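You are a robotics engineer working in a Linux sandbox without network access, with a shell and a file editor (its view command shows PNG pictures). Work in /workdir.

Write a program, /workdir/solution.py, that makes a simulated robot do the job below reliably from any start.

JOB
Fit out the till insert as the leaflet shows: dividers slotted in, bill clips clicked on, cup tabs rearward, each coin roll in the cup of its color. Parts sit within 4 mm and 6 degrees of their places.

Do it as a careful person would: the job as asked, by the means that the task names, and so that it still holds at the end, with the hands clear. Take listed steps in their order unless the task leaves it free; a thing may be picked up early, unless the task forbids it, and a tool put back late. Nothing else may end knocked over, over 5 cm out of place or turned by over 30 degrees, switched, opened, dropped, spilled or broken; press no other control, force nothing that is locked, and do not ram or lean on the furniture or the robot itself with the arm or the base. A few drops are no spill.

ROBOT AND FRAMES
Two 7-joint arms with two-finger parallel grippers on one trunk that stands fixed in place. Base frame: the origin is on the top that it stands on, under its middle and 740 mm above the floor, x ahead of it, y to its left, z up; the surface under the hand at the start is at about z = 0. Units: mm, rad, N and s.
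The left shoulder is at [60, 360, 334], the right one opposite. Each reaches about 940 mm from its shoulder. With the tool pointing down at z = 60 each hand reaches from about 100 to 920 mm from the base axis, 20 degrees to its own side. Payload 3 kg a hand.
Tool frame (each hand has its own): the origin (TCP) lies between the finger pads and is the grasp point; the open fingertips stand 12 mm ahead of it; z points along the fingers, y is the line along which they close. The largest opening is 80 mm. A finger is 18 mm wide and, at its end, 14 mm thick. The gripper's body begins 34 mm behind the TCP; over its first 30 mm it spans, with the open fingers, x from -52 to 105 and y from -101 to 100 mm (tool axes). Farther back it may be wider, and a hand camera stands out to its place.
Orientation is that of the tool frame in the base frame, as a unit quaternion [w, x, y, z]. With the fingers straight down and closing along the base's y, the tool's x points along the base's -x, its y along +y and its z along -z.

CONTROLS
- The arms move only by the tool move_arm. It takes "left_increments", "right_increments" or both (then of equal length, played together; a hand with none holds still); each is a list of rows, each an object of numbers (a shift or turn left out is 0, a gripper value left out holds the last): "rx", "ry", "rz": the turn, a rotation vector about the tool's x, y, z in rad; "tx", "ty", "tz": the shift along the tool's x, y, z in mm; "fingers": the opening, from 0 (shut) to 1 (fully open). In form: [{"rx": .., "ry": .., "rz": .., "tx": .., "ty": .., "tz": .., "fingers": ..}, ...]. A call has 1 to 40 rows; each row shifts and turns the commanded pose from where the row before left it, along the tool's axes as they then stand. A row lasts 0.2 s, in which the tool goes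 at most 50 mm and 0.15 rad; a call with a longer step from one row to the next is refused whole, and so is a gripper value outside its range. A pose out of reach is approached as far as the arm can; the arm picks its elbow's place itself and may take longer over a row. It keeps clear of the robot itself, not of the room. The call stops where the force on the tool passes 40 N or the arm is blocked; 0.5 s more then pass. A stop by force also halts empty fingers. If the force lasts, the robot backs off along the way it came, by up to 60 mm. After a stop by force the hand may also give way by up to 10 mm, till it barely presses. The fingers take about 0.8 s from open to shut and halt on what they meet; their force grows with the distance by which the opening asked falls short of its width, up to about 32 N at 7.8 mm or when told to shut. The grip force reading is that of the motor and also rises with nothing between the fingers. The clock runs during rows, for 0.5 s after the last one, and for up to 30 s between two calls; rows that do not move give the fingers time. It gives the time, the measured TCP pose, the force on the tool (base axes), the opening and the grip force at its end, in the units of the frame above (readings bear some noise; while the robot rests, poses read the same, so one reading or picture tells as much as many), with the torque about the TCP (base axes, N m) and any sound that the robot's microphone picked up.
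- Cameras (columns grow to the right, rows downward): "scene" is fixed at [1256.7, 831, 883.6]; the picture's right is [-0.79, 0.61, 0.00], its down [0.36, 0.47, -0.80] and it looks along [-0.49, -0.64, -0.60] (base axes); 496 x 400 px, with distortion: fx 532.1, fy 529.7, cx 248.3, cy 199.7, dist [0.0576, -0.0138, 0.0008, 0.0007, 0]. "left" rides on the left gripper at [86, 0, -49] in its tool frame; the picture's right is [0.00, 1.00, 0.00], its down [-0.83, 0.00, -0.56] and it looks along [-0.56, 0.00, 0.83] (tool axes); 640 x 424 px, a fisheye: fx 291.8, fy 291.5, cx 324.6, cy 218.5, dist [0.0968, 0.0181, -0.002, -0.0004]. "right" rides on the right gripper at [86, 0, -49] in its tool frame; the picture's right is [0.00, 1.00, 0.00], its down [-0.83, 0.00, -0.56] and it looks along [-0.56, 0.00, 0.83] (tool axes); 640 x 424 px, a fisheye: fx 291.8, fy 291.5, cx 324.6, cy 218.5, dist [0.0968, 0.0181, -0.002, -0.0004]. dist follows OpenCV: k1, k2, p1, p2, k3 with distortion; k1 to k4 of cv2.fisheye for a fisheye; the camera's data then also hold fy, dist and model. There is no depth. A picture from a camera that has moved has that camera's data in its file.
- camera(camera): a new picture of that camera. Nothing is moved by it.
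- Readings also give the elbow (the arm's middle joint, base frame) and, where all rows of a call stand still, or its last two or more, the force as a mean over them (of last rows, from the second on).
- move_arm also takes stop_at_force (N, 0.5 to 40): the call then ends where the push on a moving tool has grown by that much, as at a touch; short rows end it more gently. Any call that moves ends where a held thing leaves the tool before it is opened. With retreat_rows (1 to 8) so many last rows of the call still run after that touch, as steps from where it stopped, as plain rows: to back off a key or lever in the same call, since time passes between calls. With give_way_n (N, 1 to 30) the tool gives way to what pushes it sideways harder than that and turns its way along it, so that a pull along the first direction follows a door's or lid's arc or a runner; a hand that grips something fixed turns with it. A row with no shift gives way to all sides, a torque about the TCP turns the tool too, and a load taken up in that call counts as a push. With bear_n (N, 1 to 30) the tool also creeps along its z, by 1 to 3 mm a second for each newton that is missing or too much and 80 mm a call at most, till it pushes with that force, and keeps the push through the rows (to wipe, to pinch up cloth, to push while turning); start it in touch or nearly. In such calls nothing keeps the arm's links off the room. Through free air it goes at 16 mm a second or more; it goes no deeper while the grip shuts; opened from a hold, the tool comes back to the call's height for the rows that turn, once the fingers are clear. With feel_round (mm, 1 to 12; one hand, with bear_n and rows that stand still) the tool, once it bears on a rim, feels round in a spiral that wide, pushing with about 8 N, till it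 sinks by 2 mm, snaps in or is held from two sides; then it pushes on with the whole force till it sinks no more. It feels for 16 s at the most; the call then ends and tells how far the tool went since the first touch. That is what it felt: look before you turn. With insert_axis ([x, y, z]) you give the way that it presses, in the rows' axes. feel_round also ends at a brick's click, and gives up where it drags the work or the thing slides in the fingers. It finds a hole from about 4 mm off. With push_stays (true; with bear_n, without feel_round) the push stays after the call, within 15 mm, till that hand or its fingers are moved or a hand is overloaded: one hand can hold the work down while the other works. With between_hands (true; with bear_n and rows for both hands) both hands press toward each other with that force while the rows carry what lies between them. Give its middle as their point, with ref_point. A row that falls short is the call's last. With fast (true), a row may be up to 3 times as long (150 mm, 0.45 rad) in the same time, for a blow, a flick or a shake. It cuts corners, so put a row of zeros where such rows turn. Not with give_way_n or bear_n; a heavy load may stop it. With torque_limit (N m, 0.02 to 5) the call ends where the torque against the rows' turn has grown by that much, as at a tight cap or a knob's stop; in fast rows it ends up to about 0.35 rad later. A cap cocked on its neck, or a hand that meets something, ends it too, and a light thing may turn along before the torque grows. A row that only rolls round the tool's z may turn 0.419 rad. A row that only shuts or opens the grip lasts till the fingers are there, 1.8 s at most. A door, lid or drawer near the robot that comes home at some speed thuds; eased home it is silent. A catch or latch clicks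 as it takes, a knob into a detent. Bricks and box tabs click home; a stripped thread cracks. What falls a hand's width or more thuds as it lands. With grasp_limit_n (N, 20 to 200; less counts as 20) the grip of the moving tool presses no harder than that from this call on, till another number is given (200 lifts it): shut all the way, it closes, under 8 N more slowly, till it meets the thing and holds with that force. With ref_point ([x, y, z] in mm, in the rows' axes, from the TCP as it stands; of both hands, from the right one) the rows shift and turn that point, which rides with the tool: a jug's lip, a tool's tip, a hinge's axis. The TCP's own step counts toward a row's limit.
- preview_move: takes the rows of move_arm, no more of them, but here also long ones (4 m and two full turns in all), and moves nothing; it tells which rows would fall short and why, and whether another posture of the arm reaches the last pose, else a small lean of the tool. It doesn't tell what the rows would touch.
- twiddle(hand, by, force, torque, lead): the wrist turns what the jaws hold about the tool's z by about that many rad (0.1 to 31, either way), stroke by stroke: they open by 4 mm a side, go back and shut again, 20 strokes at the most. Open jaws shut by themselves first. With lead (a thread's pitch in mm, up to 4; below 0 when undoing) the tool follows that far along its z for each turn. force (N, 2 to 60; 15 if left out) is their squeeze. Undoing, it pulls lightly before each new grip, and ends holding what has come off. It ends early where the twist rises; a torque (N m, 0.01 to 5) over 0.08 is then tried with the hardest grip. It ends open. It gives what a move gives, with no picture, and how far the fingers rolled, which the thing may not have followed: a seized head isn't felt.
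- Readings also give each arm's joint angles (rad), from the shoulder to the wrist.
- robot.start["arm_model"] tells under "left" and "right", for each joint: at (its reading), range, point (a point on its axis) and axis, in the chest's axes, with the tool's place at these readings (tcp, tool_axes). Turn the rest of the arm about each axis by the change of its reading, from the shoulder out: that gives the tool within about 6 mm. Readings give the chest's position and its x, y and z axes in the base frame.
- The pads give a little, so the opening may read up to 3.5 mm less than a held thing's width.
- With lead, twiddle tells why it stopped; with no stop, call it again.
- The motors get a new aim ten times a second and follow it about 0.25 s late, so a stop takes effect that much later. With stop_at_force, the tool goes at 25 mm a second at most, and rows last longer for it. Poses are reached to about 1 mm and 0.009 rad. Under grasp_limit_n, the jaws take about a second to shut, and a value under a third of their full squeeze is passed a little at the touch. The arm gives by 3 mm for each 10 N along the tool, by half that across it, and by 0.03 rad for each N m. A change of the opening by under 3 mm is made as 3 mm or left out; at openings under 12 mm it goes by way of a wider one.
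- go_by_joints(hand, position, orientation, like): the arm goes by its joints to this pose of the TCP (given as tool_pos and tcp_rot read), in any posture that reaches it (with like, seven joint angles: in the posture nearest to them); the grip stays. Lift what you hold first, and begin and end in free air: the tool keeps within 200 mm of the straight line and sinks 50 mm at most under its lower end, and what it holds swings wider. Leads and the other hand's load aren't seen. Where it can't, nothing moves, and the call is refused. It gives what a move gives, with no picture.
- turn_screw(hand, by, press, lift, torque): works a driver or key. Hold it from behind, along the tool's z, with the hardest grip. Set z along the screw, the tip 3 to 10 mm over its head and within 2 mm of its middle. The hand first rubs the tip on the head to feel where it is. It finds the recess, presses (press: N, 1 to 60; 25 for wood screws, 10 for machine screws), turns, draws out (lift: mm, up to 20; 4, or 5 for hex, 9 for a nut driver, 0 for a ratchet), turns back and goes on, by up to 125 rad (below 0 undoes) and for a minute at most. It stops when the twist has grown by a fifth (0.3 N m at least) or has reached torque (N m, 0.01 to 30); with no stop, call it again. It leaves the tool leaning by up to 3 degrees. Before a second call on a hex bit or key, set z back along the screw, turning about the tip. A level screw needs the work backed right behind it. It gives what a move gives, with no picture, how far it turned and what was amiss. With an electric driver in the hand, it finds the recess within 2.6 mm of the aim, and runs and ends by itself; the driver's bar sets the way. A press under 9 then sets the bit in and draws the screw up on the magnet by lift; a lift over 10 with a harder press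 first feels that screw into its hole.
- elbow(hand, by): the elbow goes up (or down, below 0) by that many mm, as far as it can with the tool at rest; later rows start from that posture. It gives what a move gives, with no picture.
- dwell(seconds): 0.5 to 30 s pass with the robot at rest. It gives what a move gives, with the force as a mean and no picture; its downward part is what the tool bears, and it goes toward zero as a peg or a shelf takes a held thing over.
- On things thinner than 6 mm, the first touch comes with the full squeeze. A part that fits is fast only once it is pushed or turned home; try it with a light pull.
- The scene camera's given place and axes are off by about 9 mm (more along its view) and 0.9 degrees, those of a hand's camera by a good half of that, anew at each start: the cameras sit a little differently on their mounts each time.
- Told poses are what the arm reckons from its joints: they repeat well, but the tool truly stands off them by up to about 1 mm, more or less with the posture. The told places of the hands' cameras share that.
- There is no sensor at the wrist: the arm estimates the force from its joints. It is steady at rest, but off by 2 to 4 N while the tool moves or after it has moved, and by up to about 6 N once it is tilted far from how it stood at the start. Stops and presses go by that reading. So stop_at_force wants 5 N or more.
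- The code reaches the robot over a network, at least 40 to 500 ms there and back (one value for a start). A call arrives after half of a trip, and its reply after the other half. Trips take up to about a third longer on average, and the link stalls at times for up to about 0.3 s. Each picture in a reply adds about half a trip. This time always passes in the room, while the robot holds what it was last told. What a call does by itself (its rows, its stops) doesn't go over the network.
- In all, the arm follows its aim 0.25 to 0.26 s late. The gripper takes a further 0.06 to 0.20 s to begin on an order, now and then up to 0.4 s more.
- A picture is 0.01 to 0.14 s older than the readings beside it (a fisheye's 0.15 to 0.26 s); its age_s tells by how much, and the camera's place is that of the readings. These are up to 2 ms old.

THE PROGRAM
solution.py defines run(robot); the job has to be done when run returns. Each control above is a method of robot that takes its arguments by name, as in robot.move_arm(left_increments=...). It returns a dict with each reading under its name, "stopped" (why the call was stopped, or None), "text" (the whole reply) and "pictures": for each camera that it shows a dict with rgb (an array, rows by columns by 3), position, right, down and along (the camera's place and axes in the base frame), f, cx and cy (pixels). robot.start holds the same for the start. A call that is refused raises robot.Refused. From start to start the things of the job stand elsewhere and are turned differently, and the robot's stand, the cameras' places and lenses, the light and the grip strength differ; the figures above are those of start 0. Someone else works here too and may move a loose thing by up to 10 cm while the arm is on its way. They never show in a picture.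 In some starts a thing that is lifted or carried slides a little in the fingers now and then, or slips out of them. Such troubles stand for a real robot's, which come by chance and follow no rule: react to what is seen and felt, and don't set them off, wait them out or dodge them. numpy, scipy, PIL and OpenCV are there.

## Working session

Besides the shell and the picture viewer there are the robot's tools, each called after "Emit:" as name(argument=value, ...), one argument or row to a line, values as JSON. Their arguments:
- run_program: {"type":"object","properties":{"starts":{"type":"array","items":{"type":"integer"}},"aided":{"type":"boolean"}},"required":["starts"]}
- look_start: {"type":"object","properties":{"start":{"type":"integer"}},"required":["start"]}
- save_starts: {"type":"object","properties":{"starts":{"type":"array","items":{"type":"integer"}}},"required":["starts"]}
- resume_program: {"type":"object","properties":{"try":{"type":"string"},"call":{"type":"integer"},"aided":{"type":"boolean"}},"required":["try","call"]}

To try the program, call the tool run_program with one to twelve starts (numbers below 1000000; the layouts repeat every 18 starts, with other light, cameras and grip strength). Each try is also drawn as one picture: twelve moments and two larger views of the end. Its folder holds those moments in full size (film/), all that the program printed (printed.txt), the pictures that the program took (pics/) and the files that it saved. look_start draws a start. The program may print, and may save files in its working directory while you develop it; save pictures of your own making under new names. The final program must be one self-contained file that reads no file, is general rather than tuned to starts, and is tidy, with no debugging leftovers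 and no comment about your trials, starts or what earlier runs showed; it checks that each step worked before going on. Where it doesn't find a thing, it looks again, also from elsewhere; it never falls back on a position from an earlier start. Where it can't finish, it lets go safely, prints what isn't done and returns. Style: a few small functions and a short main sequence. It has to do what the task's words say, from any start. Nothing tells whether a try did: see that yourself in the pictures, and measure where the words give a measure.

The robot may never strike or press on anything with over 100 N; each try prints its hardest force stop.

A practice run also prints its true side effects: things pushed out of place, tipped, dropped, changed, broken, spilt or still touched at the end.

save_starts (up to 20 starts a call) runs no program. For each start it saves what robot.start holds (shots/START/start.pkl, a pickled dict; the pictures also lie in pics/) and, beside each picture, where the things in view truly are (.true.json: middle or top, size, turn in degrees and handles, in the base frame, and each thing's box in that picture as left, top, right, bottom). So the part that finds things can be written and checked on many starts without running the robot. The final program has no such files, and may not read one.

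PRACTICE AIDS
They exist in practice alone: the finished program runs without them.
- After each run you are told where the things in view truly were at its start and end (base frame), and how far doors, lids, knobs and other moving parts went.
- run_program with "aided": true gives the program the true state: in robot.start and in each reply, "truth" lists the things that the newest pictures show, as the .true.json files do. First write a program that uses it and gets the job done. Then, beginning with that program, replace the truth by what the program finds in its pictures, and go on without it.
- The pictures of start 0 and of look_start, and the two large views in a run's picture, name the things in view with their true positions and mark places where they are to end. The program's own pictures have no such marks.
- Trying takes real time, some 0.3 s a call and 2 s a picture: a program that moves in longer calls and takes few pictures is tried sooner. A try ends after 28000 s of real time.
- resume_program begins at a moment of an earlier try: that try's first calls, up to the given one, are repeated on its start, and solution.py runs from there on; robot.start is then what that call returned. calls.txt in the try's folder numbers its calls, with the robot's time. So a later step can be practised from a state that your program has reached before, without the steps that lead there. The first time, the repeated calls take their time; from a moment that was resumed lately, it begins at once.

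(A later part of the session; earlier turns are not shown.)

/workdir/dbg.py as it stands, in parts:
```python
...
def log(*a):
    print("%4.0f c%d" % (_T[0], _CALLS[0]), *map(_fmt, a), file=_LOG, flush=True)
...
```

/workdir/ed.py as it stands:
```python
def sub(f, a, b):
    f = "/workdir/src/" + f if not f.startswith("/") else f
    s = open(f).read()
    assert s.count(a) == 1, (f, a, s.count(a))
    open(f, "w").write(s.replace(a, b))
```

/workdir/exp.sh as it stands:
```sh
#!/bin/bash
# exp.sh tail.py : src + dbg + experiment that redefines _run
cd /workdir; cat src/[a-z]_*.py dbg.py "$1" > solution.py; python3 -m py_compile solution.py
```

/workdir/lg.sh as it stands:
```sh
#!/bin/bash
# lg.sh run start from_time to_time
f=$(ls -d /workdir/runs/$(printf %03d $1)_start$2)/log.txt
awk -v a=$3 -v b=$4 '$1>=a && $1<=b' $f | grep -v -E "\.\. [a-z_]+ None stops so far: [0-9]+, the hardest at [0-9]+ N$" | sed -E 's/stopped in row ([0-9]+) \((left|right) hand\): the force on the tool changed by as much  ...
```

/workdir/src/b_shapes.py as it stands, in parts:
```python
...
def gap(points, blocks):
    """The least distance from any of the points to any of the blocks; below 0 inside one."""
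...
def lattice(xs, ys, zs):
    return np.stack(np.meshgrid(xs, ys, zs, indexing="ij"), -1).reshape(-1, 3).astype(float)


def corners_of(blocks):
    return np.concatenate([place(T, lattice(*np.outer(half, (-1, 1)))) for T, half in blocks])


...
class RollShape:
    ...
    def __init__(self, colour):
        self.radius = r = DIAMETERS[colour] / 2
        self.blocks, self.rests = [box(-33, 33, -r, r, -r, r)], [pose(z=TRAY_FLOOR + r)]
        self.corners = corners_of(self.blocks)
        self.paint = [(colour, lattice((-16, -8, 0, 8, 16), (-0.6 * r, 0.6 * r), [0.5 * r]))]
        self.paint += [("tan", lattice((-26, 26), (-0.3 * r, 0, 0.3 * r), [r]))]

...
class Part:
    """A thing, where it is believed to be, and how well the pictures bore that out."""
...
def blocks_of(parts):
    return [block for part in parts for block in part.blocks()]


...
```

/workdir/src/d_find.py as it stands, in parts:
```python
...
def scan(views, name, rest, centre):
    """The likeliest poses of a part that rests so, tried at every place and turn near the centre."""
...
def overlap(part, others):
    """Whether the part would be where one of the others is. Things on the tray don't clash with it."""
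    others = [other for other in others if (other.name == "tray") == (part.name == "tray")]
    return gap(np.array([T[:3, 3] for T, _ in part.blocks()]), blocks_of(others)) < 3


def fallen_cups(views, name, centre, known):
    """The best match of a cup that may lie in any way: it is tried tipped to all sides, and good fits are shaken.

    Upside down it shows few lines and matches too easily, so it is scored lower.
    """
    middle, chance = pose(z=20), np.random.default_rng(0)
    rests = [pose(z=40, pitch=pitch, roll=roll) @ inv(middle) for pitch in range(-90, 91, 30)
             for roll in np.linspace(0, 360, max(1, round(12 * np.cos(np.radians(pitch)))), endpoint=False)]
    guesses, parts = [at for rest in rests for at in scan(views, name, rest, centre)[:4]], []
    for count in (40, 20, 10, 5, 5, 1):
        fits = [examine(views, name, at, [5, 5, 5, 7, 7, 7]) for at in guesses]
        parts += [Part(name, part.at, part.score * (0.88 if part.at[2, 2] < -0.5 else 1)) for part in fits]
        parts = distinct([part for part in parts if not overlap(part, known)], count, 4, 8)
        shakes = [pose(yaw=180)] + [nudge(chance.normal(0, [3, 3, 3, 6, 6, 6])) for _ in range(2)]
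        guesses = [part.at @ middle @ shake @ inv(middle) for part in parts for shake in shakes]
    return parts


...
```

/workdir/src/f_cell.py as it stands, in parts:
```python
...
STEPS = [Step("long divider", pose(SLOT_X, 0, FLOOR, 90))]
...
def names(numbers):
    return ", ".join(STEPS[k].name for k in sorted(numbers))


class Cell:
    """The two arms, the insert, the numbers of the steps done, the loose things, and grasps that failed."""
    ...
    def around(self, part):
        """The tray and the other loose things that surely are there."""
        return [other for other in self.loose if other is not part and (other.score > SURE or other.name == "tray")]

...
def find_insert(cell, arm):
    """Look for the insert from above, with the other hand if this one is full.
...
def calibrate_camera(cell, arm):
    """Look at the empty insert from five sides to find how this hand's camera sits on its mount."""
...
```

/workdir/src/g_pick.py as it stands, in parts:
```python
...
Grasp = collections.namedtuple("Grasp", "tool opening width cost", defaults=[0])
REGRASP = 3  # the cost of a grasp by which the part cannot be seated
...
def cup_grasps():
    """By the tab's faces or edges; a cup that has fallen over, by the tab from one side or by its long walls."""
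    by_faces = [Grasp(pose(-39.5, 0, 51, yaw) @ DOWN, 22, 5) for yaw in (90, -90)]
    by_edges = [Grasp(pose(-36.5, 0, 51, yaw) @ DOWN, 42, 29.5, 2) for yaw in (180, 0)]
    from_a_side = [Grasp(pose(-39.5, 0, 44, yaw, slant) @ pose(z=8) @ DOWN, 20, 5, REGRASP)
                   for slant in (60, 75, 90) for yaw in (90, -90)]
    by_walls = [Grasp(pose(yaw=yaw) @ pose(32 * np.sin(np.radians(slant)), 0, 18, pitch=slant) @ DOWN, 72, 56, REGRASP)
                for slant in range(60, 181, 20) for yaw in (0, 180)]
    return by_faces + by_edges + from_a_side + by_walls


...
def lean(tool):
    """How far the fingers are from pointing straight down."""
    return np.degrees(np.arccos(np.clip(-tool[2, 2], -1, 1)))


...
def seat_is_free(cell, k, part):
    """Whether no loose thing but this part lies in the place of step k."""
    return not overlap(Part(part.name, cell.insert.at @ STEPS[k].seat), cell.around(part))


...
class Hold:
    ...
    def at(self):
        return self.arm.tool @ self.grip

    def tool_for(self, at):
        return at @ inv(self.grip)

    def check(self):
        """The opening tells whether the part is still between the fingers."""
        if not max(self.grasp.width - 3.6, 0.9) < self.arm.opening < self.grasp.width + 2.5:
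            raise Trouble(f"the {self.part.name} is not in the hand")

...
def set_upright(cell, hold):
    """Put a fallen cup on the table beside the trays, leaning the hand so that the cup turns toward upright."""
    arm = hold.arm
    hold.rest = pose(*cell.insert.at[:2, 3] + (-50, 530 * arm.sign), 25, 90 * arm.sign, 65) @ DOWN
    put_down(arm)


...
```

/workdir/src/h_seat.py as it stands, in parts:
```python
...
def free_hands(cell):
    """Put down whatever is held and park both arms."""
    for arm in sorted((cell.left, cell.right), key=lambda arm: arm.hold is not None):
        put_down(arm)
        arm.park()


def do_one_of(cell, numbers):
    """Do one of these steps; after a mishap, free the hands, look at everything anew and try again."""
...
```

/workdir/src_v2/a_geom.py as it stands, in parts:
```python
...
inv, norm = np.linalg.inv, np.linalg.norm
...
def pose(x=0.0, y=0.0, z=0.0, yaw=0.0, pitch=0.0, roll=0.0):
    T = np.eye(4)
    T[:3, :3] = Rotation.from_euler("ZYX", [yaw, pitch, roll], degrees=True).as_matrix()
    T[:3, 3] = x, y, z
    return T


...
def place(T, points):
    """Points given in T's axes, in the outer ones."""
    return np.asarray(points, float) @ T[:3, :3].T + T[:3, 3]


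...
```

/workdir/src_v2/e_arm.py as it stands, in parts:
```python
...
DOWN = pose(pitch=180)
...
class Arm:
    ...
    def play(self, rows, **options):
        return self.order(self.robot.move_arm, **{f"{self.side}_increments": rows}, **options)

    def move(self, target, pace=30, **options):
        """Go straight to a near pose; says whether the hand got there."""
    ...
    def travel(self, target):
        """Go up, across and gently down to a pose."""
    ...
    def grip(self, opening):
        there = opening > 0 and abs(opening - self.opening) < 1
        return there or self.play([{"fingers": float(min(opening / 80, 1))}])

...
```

```bash
cd /workdir && W=135 ./lg.sh 39 68 2000 3600 | grep -E "TROUBLE|grasp|truth quarter cup|closed|refit orange|touched|survey.*orange" | cut -c1-150 | head -60
```

```text
2003 c771 closed green cup 4.50 [-0.2 0.2 -0.4 -0.5 -0.3 0.4]
2034 c788 truth quarter cup [622.0, -24.0, 27.0] 88.00 154
2040 c791 grasp 6 blue cup 4.30 <426.6 -455.0 0.2 | 178.3 -0.3 -0.1> <-39.5 0.0 51.0 | -90.0 0.0 180.0> (22 5 0)
2064 c804 closed blue cup 4.50 [0.1 -0.4 -1.1 -0.2 -0.4 -0.1]
2085 c814 TROUBLE the blue cup is not in the hand
2175 c855 survey -290 orange cup (0.52 <614.4 -59.0 27.7 | -2.7 -5.4 -90.0>)
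2175 c855 survey -290 orange roll
2222 c865 survey 290 orange roll (0.86 <511.9 363.3 17.1 | -155.0 -0.0 0.0>)
2222 c865 grasp 8 orange cup -7.87 <614.4 -59.0 27.7 | -2.7 -5.4 -90.0> <-39.5 -8.0 44.0 | -90.0 -90.0 0.0> (20 5 3)
2259 c871 refit orange cup 0.21 [-3.3 3.1 -1.3 -0.8 0.7 1.7] #115
2259 c871 TROUBLE the orange cup is not where it was
2336 c908 survey -290 orange cup (0.49 <620.9 -72.3 18.2 | 1.6 -13.5 -76.6>)
2336 c908 survey -290 orange roll
2382 c918 survey 290 orange cup (0.57 <822.2 556.6 25.6 | -143.3 -26.6 -17.7>) (0.25 <815.7 569.0 4.8 | 0.3 2.7 0.1>)
2382 c918 survey 290 orange roll (0.83 <511.8 363.4 16.7 | 24.9 -0.3 -0.0>)
2382 c918 grasp 6 blue cup 4.30 <427.3 -455.6 0.3 | 178.6 -0.3 -0.0> <-39.5 0.0 51.0 | -90.0 0.0 180.0> (22 5 0)
2440 c933 closed blue cup 4.50 [-0.2 0.3 0.4 -0.0 -0.3 -0.1]
2461 c943 TROUBLE the blue cup is not in the hand
2490 c954 truth quarter cup [623.0, -25.0, 26.0] 89.00 156
2552 c984 survey -290 orange cup (0.47 <610.5 -27.2 59.6 | -178.8 22.5 155.3>)
2552 c984 survey -290 orange roll
2597 c994 survey 290 orange cup (0.37 <766.1 586.9 29.1 | -0.5 -26.6 -66.3>)
2597 c994 survey 290 orange roll (0.85 <512.2 363.2 16.9 | -155.0 -0.2 0.0>)
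2640 c1003 survey 0 orange cup (0.61 <612.1 -26.3 50.5 | 179.1 24.0 -177.2>)
2640 c1003 grasp 8 orange cup -5.05 <612.1 -26.3 50.5 | 179.1 24.0 -177.2> <-20.6 0.0 18.0 | 180.0 -40.0 0.0> (72 56 3)
2681 c1009 refit orange cup 0.75 [-0.8 1.7 1.2 1.1 -0.4 0.7] #133
2689 c1014 refit orange cup 0.67 [-0.3 -0.1 -0.3 0.6 0.2 0.3] #134
2721 c1027 TROUBLE the fingers catch on something
2792 c1064 survey -290 orange cup (0.42 <622.2 -71.3 19.4 | -3.0 -30.3 -72.1>)
2792 c1064 survey -290 orange roll
2839 c1074 survey 290 orange cup (0.54 <855.9 312.6 37.6 | -6.3 60.7 89.1>)
2839 c1074 survey 290 orange roll (0.86 <511.9 363.5 16.5 | -155.0 0.3 0.0>)
2839 c1074 grasp 6 blue cup 4.31 <429.1 -456.1 0.5 | 178.7 -0.0 -0.3> <-39.5 0.0 51.0 | -90.0 0.0 180.0> (22 5 0)
2896 c1089 closed blue cup 4.50 [0.3 -0.5 0.0 -0.1 0.0 0.2]
2917 c1099 TROUBLE the blue cup is not in the hand
3010 c1140 survey -290 orange cup (0.54 <615.9 -58.8 27.7 | -2.7 -5.3 -90.2>)
3010 c1140 survey -290 orange roll
3055 c1150 survey 290 orange roll (0.87 <512.1 363.4 16.3 | 25.2 0.0 0.0>)
3055 c1150 grasp 8 orange cup -7.90 <615.9 -58.8 27.7 | -2.7 -5.3 -90.2> <-39.5 -7.7 46.1 | 90.0 -75.0 180.0> (20 5 3)
3092 c1156 refit orange cup 0.30 [-2.6 2.1 0.2 0.7 1.9 2.8] #151
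3092 c1156 TROUBLE the orange cup is not where it was
3170 c1193 survey -290 orange cup (0.49 <621.9 -72.4 19.9 | 1.8 -13.9 -76.6>)
3170 c1193 survey -290 orange roll
3217 c1203 survey 290 orange cup (0.52 <824.5 554.6 34.3 | 48.1 50.2 25.8>)
3217 c1203 survey 290 orange roll (0.84 <511.9 363.4 16.6 | 24.7 -0.1 0.0>)
3217 c1203 grasp 6 blue cup 4.30 <428.7 -455.5 0.2 | 178.2 0.0 -0.1> <-39.5 0.0 51.0 | -90.0 0.0 180.0> (22 5 0)
3274 c1218 closed blue cup 4.50 [0.4 -0.6 -0.8 -0.1 0.0 -0.1]
3295 c1228 TROUBLE the blue cup is not in the hand
3384 c1269 survey -290 orange cup (0.49 <614.9 -7.7 53.1 | -179.3 22.6 -137.3>)
3384 c1269 survey -290 orange roll
3429 c1279 survey 290 orange cup (0.32 <857.6 256.5 29.4 | 173.9 50.2 87.6>)
3429 c1279 survey 290 orange roll (0.85 <512.1 363.2 16.8 | -155.1 -0.5 0.0>)
3472 c1288 survey 0 orange cup (0.60 <612.8 -26.0 50.7 | 179.2 25.3 -176.8>)
3472 c1288 grasp 8 orange cup -5.23 <612.8 -26.0 50.7 | 179.2 25.3 -176.8> <0.0 0.0 18.0 | 0.0 -0.0 0.0> (72 56 3)
3514 c1294 refit orange cup 0.70 [1.5 2.0 0.9 0.8 0.1 -0.0] #169
3522 c1299 refit orange cup 0.52 [0.1 0.1 -0.1 0.3 0.2 0.1] #170
3554 c1312 TROUBLE the fingers catch on something
3554 c1312 TROUBLE too many attempts have failed
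```

```bash
cd /workdir && python3 - <<'EOF'
from ed import sub
sub("d_find.py", '''    guesses, parts = [at for rest in rests for at in scan(views, name, rest, centre)[:4]], []
''','''    guesses, parts = [], []
    for rest in rests:
        guesses += [at for at in scan(views, name, rest, centre) if norm(at[:2, 3] - centre[:2]) < 220][:4]
''')
sub("g_pick.py", '''    by_walls = [Grasp(pose(yaw=yaw) @ pose(32 * np.sin(np.radians(slant)), 0, 18, pitch=slant) @ DOWN, 72, 56, REGRASP)
                for slant in range(60, 181, 20) for yaw in (0, 180)]
''','''    by_walls = [Grasp(pose(yaw=yaw) @ pose(32, 0, height, pitch=slant) @ DOWN, 72, 56, REGRASP)
                for height in (18, 9) for slant in range(60, 181, 20) for yaw in (0, 180)]
''')
sub("g_pick.py", '''    arm = hold.arm
    hold.rest = pose(*cell.insert.at[:2, 3] + (-50, 530 * arm.sign), 25, 90 * arm.sign, 65) @ DOWN
''','''    arm, slant = hold.arm, min(lean(hold.grasp.tool), 80)
    hold.rest = pose(*cell.insert.at[:2, 3] + (-50, 540 * arm.sign), 45, 90 * arm.sign, slant) @ DOWN
''')
sub("g_pick.py", '''    """Whether no loose thing but this part lies in the place of step k."""
    return not overlap(Part(part.name, cell.insert.at @ STEPS[k].seat), cell.around(part))
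''','''    """Whether no loose thing but this part lies in or over the place of step k."""
    points, others = place(cell.insert.at @ STEPS[k].seat, part.shape.points), blocks_of(cell.around(part))
    return all(gap(points + (0, 0, height), others) > 1 for height in (0, 20, 40))
''')
sub("b_shapes.py", '''        self.corners = corners_of(self.blocks)
        self.paint = [(colour''','''        self.corners, self.points = corners_of(self.blocks), lattice(range(-32, 33, 4), [0], [0])
        self.paint = [(colour''')
EOF
for s in 56 58 60 65 71; do echo == $s; W=135 ./lg.sh 39 $s 150 2000 | grep -E "TROUBLE|grasp.* 3\)|truth .*cup.* [1-9][0-9]+$|put_down [TF]" | grep -v "not in the hand" | cut -c1-150; done
```

```text
== 56
 294 c151 truth nickel cup [594.0, -194.0, 40.0] 98.00 34
 443 c212 truth nickel cup [591.0, -192.0, 40.0] 98.00 35
 443 c212 truth dime cup [603.0, -237.0, 47.0] 61.00 25
 589 c267 truth nickel cup [591.0, -193.0, 40.0] 95.00 33
 653 c307 truth quarter cup [630.0, -6.0, 57.0] 32.00 48
 819 c382 grasp 8 orange cup 1.46 <624.9 14.1 41.4 | -37.2 37.2 30.6> <-27.7 0.0 18.0 | -0.0 -60.0 180.0> (72 56 3)
 856 c400 put_down False <493.2 -460.8 27.6 | 90.6 -64.9 179.5>
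 859 c402 TROUBLE the orange cup had fallen over
== 58
 228 c124 truth nickel cup [604.0, -190.0, 40.0] 84.00 35
 368 c185 truth dime cup [597.0, -243.0, 40.0] 83.00 33
 513 c246 truth quarter cup [533.0, -109.0, 37.0] 89.00 15
 730 c369 truth nickel cup [597.0, -193.0, 40.0] 71.00 36
 750 c383 grasp 6 blue cup 2.55 <605.7 -168.2 18.0 | -6.5 1.5 43.8> <-39.5 6.9 48.0 | -90.0 -60.0 -180.0> (20 5 3)
 754 c387 TROUBLE the blue cup is not where it was
 842 c428 grasp 6 blue cup 2.79 <602.0 -177.0 19.0 | -19.2 0.5 36.9> <-39.5 6.9 48.0 | -90.0 -60.0 -180.0> (20 5 3)
 889 c447 put_down False <454.0 -480.3 50.5 | 89.9 -64.9 -179.6>
 892 c449 TROUBLE the blue cup had fallen over
== 60
 244 c123 truth dime cup [565.0, -231.0, 46.0] 119.00 32
 391 c184 truth nickel cup [592.0, -314.0, 32.0] -63.00 89
 391 c184 truth dime cup [579.0, -275.0, 32.0] 96.00 90
 541 c245 truth quarter cup [554.0, -67.0, 50.0] 93.00 36
 754 c354 grasp 6 blue cup 1.54 <577.7 -291.0 33.5 | -152.9 0.0 -90.0> <-39.5 -6.9 48.0 | 90.0 -60.0 180.0> (20 5 3)
 791 c373 put_down False <419.6 -517.5 49.1 | 90.3 -64.9 179.7>
 794 c375 TROUBLE the blue cup had fallen over
 806 c383 truth dime cup [578.0, -268.0, 34.0] 97.00 76
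 985 c467 grasp 7 green cup 1.95 <573.9 -242.8 29.3 | 7.4 -0.3 77.0> <-39.5 6.9 48.0 | -90.0 -60.0 -180.0> (20 5 3)
1021 c486 put_down False <419.5 -517.2 49.0 | 89.6 -65.1 -179.6>
1024 c488 TROUBLE the green cup had fallen over
== 65
 252 c124 truth nickel cup [607.0, -103.0, 41.0] 76.00 24
 657 c311 truth quarter cup [510.0, 7.0, 46.0] 43.00 90
 817 c380 grasp 8 orange cup 2.08 <531.7 -12.4 47.6 | -169.1 -89.7 122.9> <31.5 0.0 18.0 | 180.0 -80.0 180.0> (72 56 3)
 855 c398 put_down False <460.1 -478.1 34.2 | 90.3 -64.8 179.8>
 858 c400 TROUBLE the orange cup had fallen over
== 71
 517 c240 truth dime cup [585.0, -148.0, 33.0] -74.00 178
 675 c301 truth quarter cup [554.0, -131.0, 32.0] -91.00 99
 908 c404 grasp 8 orange cup -2.49 <552.0 -104.5 38.0 | 1.0 -0.3 98.7> <-39.5 8.0 44.0 | 90.0 -90.0 0.0> (20 5 3)
 945 c423 put_down False <457.7 -486.9 53.9 | 89.9 -64.9 179.9>
 948 c425 TROUBLE the orange cup had fallen over
```

```bash
cd /workdir && cat > x7.py <<'EOF'

_dropped = set(); _line_up = line_up; _rng = []
def line_up(cell, hold, seat, height):
    if hold.part.kind == "cup" and hold.part.name not in _dropped and len(_dropped) < 3:
        _dropped.add(hold.part.name); arm = hold.arm; rng = _rng[0]
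        goal = hold.tool_for(cell.insert.at @ seat); share = rng.uniform(0.1, 0.9)
        xy = goal[:2, 3] * share + arm.aim[:2, 3] * (1 - share)
        arm.travel(pose(xy[0] - 10, xy[1], 200, 90) @ DOWN)
        arm.move(pose(xy[0] - 10, xy[1], 200, 90, rng.uniform(45, 75)) @ DOWN)
        arm.play([{"ry": -0.14}, {"ry": -0.14, "fingers": 0.5}, {"ry": -0.1}]); arm.aim = arm.tool; arm.robot.dwell(seconds=2); arm.grip(0)
        log("DROP", hold.part.name, share); hold.check()
    return _line_up(cell, hold, seat, height)
def _run(robot):
    cell = Cell(robot)
    find_insert(cell, cell.left)
    for arm in (cell.left, cell.right): calibrate_camera(cell, arm)
    _rng.append(np.random.default_rng(int(abs(cell.insert.at[1, 3]) * 1000)))
    try:
        do_one_of(cell, {0})
        for k in _rng[0].permutation([6, 7, 8, 9])[:3]: do_one_of(cell, {int(k)})
    except Trouble as t: print("GIVE UP", t)
    free_hands(cell); print("left:", names({6, 7, 8, 9} - cell.done)); _TRUTH.pop("last")
import warnings; warnings.simplefilter("ignore")
EOF
./exp.sh x7.py; awk 'length>120' src/*.py
```

```text
(no output)
```

Emit:
run_program(
  starts=[54,55,57,62,66,68],
  aided=true,
)

```text
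start 54: the program ran to its end; ended at 456 s after 235 calls; force stops 0; side effects: none; picture: runs/040_start54/film.png
truly, at the start (base frame, mm): till insert middle [524.0, -50.0, 22.0], turned 90.0 degrees; long divider middle [416.0, 249.0, 22.0], turned 85.0 degrees; short divider middle [563.0, 123.0, 22.0], turned 175.0 degrees; short divider middle [567.0, 163.0, 22.0], turned 175.0 degrees; nickel cup middle [600.0, -327.0, 31.0], turned 89.0 degrees; nickel roll middle [471.0, -244.0, 15.0], turned 93.0 degrees; dime cup middle [605.0, -415.0, 31.0], turned 92.0 degrees; dime roll middle [502.0, 342.0, 13.0], turned 85.0 degrees; quarter cup middle [475.0, -421.0, 31.0], turned 95.0 degrees; quarter roll middle [497.0, 282.0, 16.0], turned 85.0 degrees; dollar cup middle [471.0, -333.0, 31.0], turned 98.0 degrees; dollar roll middle [601.0, -238.0, 18.0], turned 93.0 degrees; bill clip middle [607.0, 217.0, 27.0], turned 85.0 degrees; bill clip middle [612.0, 275.0, 27.0], turned 85.0 degrees; bill clip middle [600.0, 381.0, 12.0], turned -70.0 degrees; coin cup tray middle [536.0, -333.0, 6.0], turned 93.0 degrees
truly, at the end (base frame, mm): till insert middle [525.0, -49.0, 22.0], turned 90.0 degrees; long divider middle [566.0, -49.0, 22.0], turned 90.0 degrees; short divider middle [563.0, 123.0, 22.0], turned 175.0 degrees; short divider middle [567.0, 163.0, 22.0], turned 175.0 degrees; nickel cup middle [600.0, -327.0, 31.0], turned 89.0 degrees; nickel roll middle [471.0, -244.0, 15.0], turned 93.0 degrees; dime cup middle [616.0, -118.0, 51.0], turned 134.0 degrees; dime roll middle [502.0, 342.0, 13.0], turned 85.0 degrees; quarter cup middle [475.0, -421.0, 31.0], turned 95.0 degrees; quarter roll middle [497.0,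 282.0, 16.0], turned 85.0 degrees; dollar cup middle [471.0, -333.0, 31.0], turned 98.0 degrees; dollar roll middle [601.0, -238.0, 18.0], turned 93.0 degrees; bill clip middle [607.0, 217.0, 27.0], turned 85.0 degrees; bill clip middle [612.0, 275.0, 27.0], turned 85.0 degrees; bill clip middle [600.0, 381.0, 12.0], turned -70.0 degrees; coin cup tray middle [536.0, -333.0, 6.0], turned 93.0 degrees
Trying again: the green cup is not in the hand.
Trying again: the right hand did not get where it should.
Trying again: the right hand did not get where it should.
Trying again: the right hand did not get where it should.
Trying again: the right hand did not get where it should.
Trying again: the right hand did not get where it should.
Trying again: the right hand did not get where it should.
Trying again: the right hand did not get where it should.
GIVE UP too many attempts have failed
left: blue cup, green cup, orange cup, grey cup

start 55: the program ran to its end; ended at 1846 s after 737 calls; force stops 0; side effects: none; picture: runs/040_start55/film.png
truly, at the start (base frame, mm): till insert middle [538.0, 52.0, 22.0], turned 91.0 degrees; long divider middle [415.0, 340.0, 22.0], turned 91.0 degrees; short divider middle [574.0, 230.0, 22.0], turned -179.0 degrees; short divider middle [573.0, 270.0, 22.0], turned -179.0 degrees; nickel cup middle [582.0, -241.0, 31.0], turned 83.0 degrees; nickel roll middle [462.0, -145.0, 15.0], turned 87.0 degrees; dime cup middle [577.0, -329.0, 31.0], turned 86.0 degrees; dime roll middle [491.0, 441.0, 13.0], turned 91.0 degrees; quarter cup middle [447.0, -322.0, 31.0], turned 89.0 degrees; quarter roll middle [494.0, 365.0, 16.0], turned -10.0 degrees; dollar cup middle [461.0, -220.0, 31.0], turned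 -99.0 degrees; dollar roll middle [592.0, -153.0, 18.0], turned 87.0 degrees; bill clip middle [506.0, 305.0, 14.0], turned -150.0 degrees; bill clip middle [615.0, 357.0, 14.0], turned -89.0 degrees; bill clip middle [602.0, 483.0, 11.0], turned 161.0 degrees; divider tray middle [533.0, 342.0, 17.0], turned 91.0 degrees
truly, at the end (base frame, mm): till insert middle [538.0, 53.0, 22.0], turned 91.0 degrees; long divider middle [580.0, 54.0, 22.0], turned 91.0 degrees; short divider middle [574.0, 230.0, 22.0], turned -179.0 degrees; short divider middle [573.0, 270.0, 22.0], turned -179.0 degrees; nickel cup middle [634.0, -33.0, 31.0], turned 91.0 degrees; nickel roll middle [462.0, -145.0, 15.0], turned 87.0 degrees; dime cup middle [633.0, 24.0, 31.0], turned 91.0 degrees; dime roll middle [491.0, 441.0, 13.0], turned 91.0 degrees; quarter cup middle [447.0, -322.0, 31.0], turned 89.0 degrees; quarter roll middle [494.0, 365.0, 16.0], turned -10.0 degrees; dollar cup middle [632.0, 142.0, 31.0], turned 91.0 degrees; dollar roll middle [592.0, -153.0, 18.0], turned 87.0 degrees; bill clip middle [506.0, 305.0, 14.0], turned -150.0 degrees; bill clip middle [615.0, 357.0, 14.0], turned -89.0 degrees; bill clip middle [602.0, 483.0, 11.0], turned 161.0 degrees; divider tray middle [532.0, 342.0, 17.0], turned 91.0 degrees
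Trying again: the green cup is not in the hand.
Trying again: the green cup had fallen over.
Trying again: the grey cup is not in the hand.
Trying again: the grey cup had fallen over.
Trying again: no grey cup is in sight that can be taken.
Trying again: the grey cup is not where it was.
Trying again: the grey cup is not where it was.
Trying again: the grey cup had fallen over.
Trying again: the blue cup is not in the hand.
left: orange cup

start 57: the program ran to its end; ended at 1220 s after 510 calls; force stops 0; side effects: none; picture: runs/040_start57/film.png
truly, at the start (base frame, mm): till insert middle [512.0, -56.0, 22.0], turned 86.0 degrees; long divider middle [364.0, 241.0, 22.0], turned 92.0 degrees; short divider middle [525.0, 135.0, 22.0], turned -178.0 degrees; short divider middle [524.0, 175.0, 22.0], turned -178.0 degrees; nickel cup middle [545.0, -337.0, 31.0], turned 86.0 degrees; nickel roll middle [420.0, -248.0, 15.0], turned 90.0 degrees; dime cup middle [530.0, -430.0, 31.0], turned 85.0 degrees; dime roll middle [438.0, 344.0, 13.0], turned 92.0 degrees; quarter cup middle [415.0, -425.0, 31.0], turned 92.0 degrees; quarter roll middle [419.0, 220.0, 16.0], turned 175.0 degrees; dollar cup middle [415.0, -337.0, 31.0], turned 95.0 degrees; dollar roll middle [550.0, -248.0, 18.0], turned 90.0 degrees; bill clip middle [557.0, 233.0, 27.0], turned 92.0 degrees; bill clip middle [578.0, 295.0, 14.0], turned 24.0 degrees; bill clip middle [625.0, 352.0, 19.0], turned -178.0 degrees; coin cup tray middle [480.0, -340.0, 6.0], turned 90.0 degrees
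truly, at the end (base frame, mm): till insert middle [511.0, -56.0, 22.0], turned 86.0 degrees; long divider middle [554.0, -59.0, 22.0], turned 86.0 degrees; short divider middle [525.0, 135.0, 22.0], turned -178.0 degrees; short divider middle [524.0, 175.0, 22.0], turned -178.0 degrees; nickel cup middle [545.0, -337.0, 31.0], turned 86.0 degrees; nickel roll middle [420.0, -248.0, 15.0], turned 90.0 degrees; dime cup middle [604.0, -91.0, 31.0], turned 86.0 degrees; dime roll middle [438.0, 344.0, 13.0], turned 92.0 degrees; quarter cup middle [608.0, -32.0, 31.0], turned 86.0 degrees; quarter roll middle [419.0, 220.0, 16.0], turned 175.0 degrees; dollar cup middle [610.0, 25.0, 31.0], turned 86.0 degrees; dollar roll middle [550.0, -248.0, 18.0], turned 90.0 degrees; bill clip middle [557.0, 233.0, 27.0], turned 92.0 degrees; bill clip middle [578.0, 295.0, 14.0], turned 24.0 degrees; bill clip middle [625.0, 352.0, 19.0], turned -178.0 degrees; coin cup tray middle [480.0, -340.0, 6.0], turned 90.0 degrees
Trying again: the green cup is not in the hand.
Trying again: the right hand was held up.
Trying again: the green cup had fallen over.
Trying again: the orange cup is not in the hand.
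Trying again: the grey cup is not in the hand.
left: blue cup

start 62: the program ran to its end; ended at 1365 s after 631 calls; force stops 0; side effects: none; picture: runs/040_start62/film.png
truly, at the start (base frame, mm): till insert middle [506.0, 54.0, 22.0], turned 89.0 degrees; long divider middle [429.0, 336.0, 22.0], turned 93.0 degrees; short divider middle [592.0, 232.0, 22.0], turned -177.0 degrees; short divider middle [590.0, 272.0, 22.0], turned -177.0 degrees; nickel cup middle [595.0, -237.0, 31.0], turned 86.0 degrees; nickel roll middle [470.0, -148.0, 15.0], turned 90.0 degrees; dime cup middle [595.0, -325.0, 31.0], turned 89.0 degrees; dime roll middle [501.0, 440.0, 13.0], turned 93.0 degrees; quarter cup middle [465.0, -325.0, 31.0], turned 92.0 degrees; quarter roll middle [504.0, 380.0, 16.0], turned 93.0 degrees; dollar cup middle [466.0, -220.0, 31.0], turned -96.0 degrees; dollar roll middle [569.0, -149.0, 18.0], turned 108.0 degrees; bill clip middle [622.0, 331.0, 27.0], turned 93.0 degrees; bill clip middle [619.0, 389.0, 27.0], turned 93.0 degrees; bill clip middle [617.0, 447.0, 27.0], turned 93.0 degrees; divider tray middle [546.0, 342.0, 17.0], turned 93.0 degrees
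truly, at the end (base frame, mm): till insert middle [506.0, 55.0, 22.0], turned 89.0 degrees; long divider middle [548.0, 54.0, 22.0], turned 89.0 degrees; short divider middle [592.0, 232.0, 22.0], turned -177.0 degrees; short divider middle [590.0, 272.0, 22.0], turned -177.0 degrees; nickel cup middle [600.0, -32.0, 31.0], turned 90.0 degrees; nickel roll middle [470.0, -148.0, 15.0], turned 90.0 degrees; dime cup middle [601.0, 25.0, 31.0], turned 89.0 degrees; dime roll middle [501.0, 440.0, 13.0], turned 93.0 degrees; quarter cup middle [601.0, 83.0, 31.0], turned 90.0 degrees; quarter roll middle [504.0, 380.0, 16.0], turned 93.0 degrees; dollar cup middle [466.0, -219.0, 31.0], turned -97.0 degrees; dollar roll middle [569.0, -149.0, 18.0], turned 108.0 degrees; bill clip middle [622.0, 331.0, 27.0], turned 93.0 degrees; bill clip middle [619.0, 389.0, 27.0], turned 93.0 degrees; bill clip middle [617.0, 447.0, 27.0], turned 93.0 degrees; divider tray middle [546.0, 342.0, 17.0], turned 93.0 degrees
Trying again: the green cup is not in the hand.
Trying again: something is in the way of the green cup.
Trying again: something is in the way of the green cup.
Trying again: the green cup had fallen over.
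Trying again: the blue cup is not in the hand.
Trying again: the orange cup is not in the hand.
Trying again: the orange cup had fallen over.
left: grey cup

start 66: the program ran to its end; ended at 1050 s after 506 calls; force stops 0; side effects: none; picture: runs/040_start66/film.png
truly, at the start (base frame, mm): till insert middle [524.0, -50.0, 22.0], turned 90.0 degrees; long divider middle [434.0, 230.0, 22.0], turned 90.0 degrees; short divider middle [592.0, 118.0, 22.0], turned 180.0 degrees; short divider middle [592.0, 158.0, 22.0], turned 180.0 degrees; nickel cup middle [595.0, -337.0, 31.0], turned 86.0 degrees; nickel roll middle [496.0, -276.0, 15.0], turned 82.0 degrees; dime cup middle [595.0, -425.0, 31.0], turned 89.0 degrees; dime roll middle [512.0, 330.0, 13.0], turned 90.0 degrees; quarter cup middle [465.0, -425.0, 31.0], turned 92.0 degrees; quarter roll middle [512.0, 270.0, 16.0], turned 90.0 degrees; dollar cup middle [465.0, -337.0, 31.0], turned 95.0 degrees; dollar roll middle [600.0, -248.0, 18.0], turned 90.0 degrees; bill clip middle [627.0, 215.0, 27.0], turned 90.0 degrees; bill clip middle [627.0, 273.0, 27.0], turned 90.0 degrees; bill clip middle [559.0, 365.0, 12.0], turned -4.0 degrees; divider tray middle [552.0, 230.0, 17.0], turned 90.0 degrees
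truly, at the end (base frame, mm): till insert middle [525.0, -49.0, 22.0], turned 90.0 degrees; long divider middle [567.0, -50.0, 22.0], turned 90.0 degrees; short divider middle [592.0, 118.0, 22.0], turned 180.0 degrees; short divider middle [592.0, 158.0, 22.0], turned 180.0 degrees; nickel cup middle [595.0, -338.0, 31.0], turned 86.0 degrees; nickel roll middle [496.0, -276.0, 15.0], turned 82.0 degrees; dime cup middle [620.0, -78.0, 31.0], turned 90.0 degrees; dime roll middle [512.0, 330.0, 13.0], turned 90.0 degrees; quarter cup middle [620.0, -20.0, 31.0], turned 90.0 degrees; quarter roll middle [512.0, 270.0, 17.0], turned 90.0 degrees; dollar cup middle [619.0, 37.0, 31.0], turned 90.0 degrees; dollar roll middle [600.0, -248.0, 18.0], turned 90.0 degrees; bill clip middle [627.0, 215.0, 27.0], turned 90.0 degrees; bill clip middle [627.0, 273.0, 27.0], turned 90.0 degrees; bill clip middle [559.0, 365.0, 12.0], turned -4.0 degrees; coin cup tray middle [530.0, -340.0, 6.0], turned 90.0 degrees
Trying again: the green cup is not in the hand.
Trying again: the green cup had fallen over.
Trying again: the green cup is not where it was.
Trying again: the grey cup is not in the hand.
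Trying again: the orange cup is not in the hand.
left: blue cup

start 68: the program ran to its end; ended at 1070 s after 441 calls; force stops 0; side effects: none; picture: runs/040_start68/film.png
truly, at the start (base frame, mm): till insert middle [516.0, 65.0, 22.0], turned 89.0 degrees; long divider middle [443.0, 366.0, 22.0], turned 86.0 degrees; short divider middle [593.0, 243.0, 22.0], turned 176.0 degrees; short divider middle [595.0, 283.0, 22.0], turned 176.0 degrees; nickel cup middle [593.0, -232.0, 31.0], turned 84.0 degrees; nickel roll middle [472.0, -138.0, 15.0], turned 88.0 degrees; dime cup middle [563.0, -321.0, 31.0], turned 0.0 degrees; dime roll middle [528.0, 460.0, 13.0], turned 86.0 degrees; quarter cup middle [459.0, -314.0, 31.0], turned 90.0 degrees; quarter roll middle [512.0, 365.0, 16.0], turned -65.0 degrees; dollar cup middle [463.0, -227.0, 31.0], turned 93.0 degrees; dollar roll middle [602.0, -143.0, 18.0], turned 88.0 degrees; bill clip middle [634.0, 338.0, 27.0], turned 87.0 degrees; bill clip middle [642.0, 386.0, 14.0], turned -88.0 degrees; bill clip middle [643.0, 453.0, 27.0], turned 86.0 degrees; divider tray middle [560.0, 358.0, 17.0], turned 86.0 degrees
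truly, at the end (base frame, mm): till insert middle [516.0, 65.0, 22.0], turned 89.0 degrees; long divider middle [558.0, 63.0, 22.0], turned 89.0 degrees; short divider middle [593.0, 243.0, 22.0], turned 176.0 degrees; short divider middle [595.0, 283.0, 22.0], turned 176.0 degrees; nickel cup middle [608.0, -24.0, 31.0], turned 89.0 degrees; nickel roll middle [472.0, -138.0, 15.0], turned 88.0 degrees; dime cup middle [563.0, -321.0, 31.0], turned 0.0 degrees; dime roll middle [528.0, 460.0, 13.0], turned 86.0 degrees; quarter cup middle [611.0, 91.0, 31.0], turned 89.0 degrees; quarter roll middle [512.0, 365.0, 16.0], turned -65.0 degrees; dollar cup middle [612.0, 149.0, 31.0], turned 89.0 degrees; dollar roll middle [602.0, -143.0, 18.0], turned 88.0 degrees; bill clip middle [634.0, 338.0, 27.0], turned 87.0 degrees; bill clip middle [642.0, 386.0, 14.0], turned -88.0 degrees; bill clip middle [643.0, 453.0, 27.0], turned 86.0 degrees; divider tray middle [560.0, 358.0, 17.0], turned 86.0 degrees
Trying again: the blue cup is not in the hand.
Trying again: the blue cup is not where it was.
Trying again: the orange cup is not in the hand.
Trying again: the grey cup is not in the hand.
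left: green cup
```

```bash
cd /workdir; W=260 ./lg.sh 40 54 150 460 | tail -32; tail -22 runs/040_start54/calls.txt | cut -c1-220
```

```text
 378 c196 find insert 0.50 <519.3 248.1 0.2 | 175.2 -0.0 0.0>
 378 c197 refused it found no way there; nothing moved
 383 c199 refused it found no way there; nothing moved
 385 c200 .. move_arm None right hand out of reach, approached as far as the arm can: row 7 (row 7: the arm is stretched; short by 23.0 mm and 0.087 rad)
 385 c200 TROUBLE the right hand did not get where it should
 387 c202 .. move_arm None right hand out of reach, approached as far as the arm can: row 1 (row 1: the arm is stretched; short by 8.0 mm and 0.0 rad)
 387 c202 let go put_down
 395 c206 find insert 0.18 <523.9 -50.1 0.2 | 0.2 0.0 0.3>
 395 c206 find insert 0.08 <525.0 246.8 -6.4 | 175.4 -0.2 1.4>
 402 c209 find insert 0.16 <524.2 -50.5 0.2 | 0.2 0.2 -0.0>
 402 c209 find insert 0.09 <523.2 245.8 2.2 | 175.3 0.1 0.2>
 409 c212 find insert 0.25 <532.9 250.6 2.0 | 91.2 0.0 0.3>
 409 c212 find insert 0.50 <519.5 248.4 0.3 | 175.1 -0.0 0.0>
 409 c213 refused it found no way there; nothing moved
 415 c215 refused it found no way there; nothing moved
 417 c216 .. move_arm None right hand out of reach, approached as far as the arm can: row 7 (row 7: the arm is stretched; short by 25.0 mm and 0.087 rad)
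 417 c216 TROUBLE the right hand did not get where it should
 419 c218 .. move_arm None right hand out of reach, approached as far as the arm can: row 1 (row 1: the arm is stretched; short by 7.0 mm and 0.0 rad)
 419 c218 let go put_down
 427 c222 find insert 0.18 <523.9 -50.2 -0.1 | 0.2 -0.0 0.1>
 427 c222 find insert 0.09 <524.6 246.4 -7.0 | 175.5 0.2 1.6>
 434 c225 find insert 0.16 <524.1 -50.5 0.1 | 0.2 0.2 0.0>
 434 c225 find insert 0.09 <521.6 249.0 -2.1 | 175.1 0.2 -0.1>
 442 c228 find insert 0.50 <518.7 246.9 2.1 | 175.1 -0.1 -0.0>
 442 c228 find insert 0.49 <519.7 248.3 0.1 | 175.1 -0.0 -0.0>
 442 c229 refused it found no way there; nothing moved
 448 c231 refused it found no way there; nothing moved
 450 c232 .. move_arm None right hand out of reach, approached as far as the arm can: row 7 (row 7: the arm is stretched; short by 23.0 mm and 0.087 rad)
 450 c232 TROUBLE the right hand did not get where it should
 450 c232 TROUBLE too many attempts have failed
 452 c234 .. move_arm None right hand out of reach, approached as far as the arm can: row 1 (row 1: the arm is stretched; short by 8.0 mm and 0.0 rad)
 452 c234 let go put_down
200 408.2 s go_by_joints
201 409.3 s dwell
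202 409.5 s camera
203 415.0 s go_by_joints
204 417.4 s move_arm
205 418.2 s move_arm
206 419.1 s move_arm
207 423.3 s go_by_joints
208 426.2 s go_by_joints
209 427.3 s dwell
210 427.4 s camera
211 433.3 s go_by_joints
212 434.4 s dwell
213 434.5 s camera
214 441.1 s go_by_joints
215 442.1 s dwell
216 442.3 s camera
217 447.6 s go_by_joints
218 450.0 s move_arm
219 450.8 s move_arm
220 451.6 s move_arm
221 455.8 s go_by_joints
```

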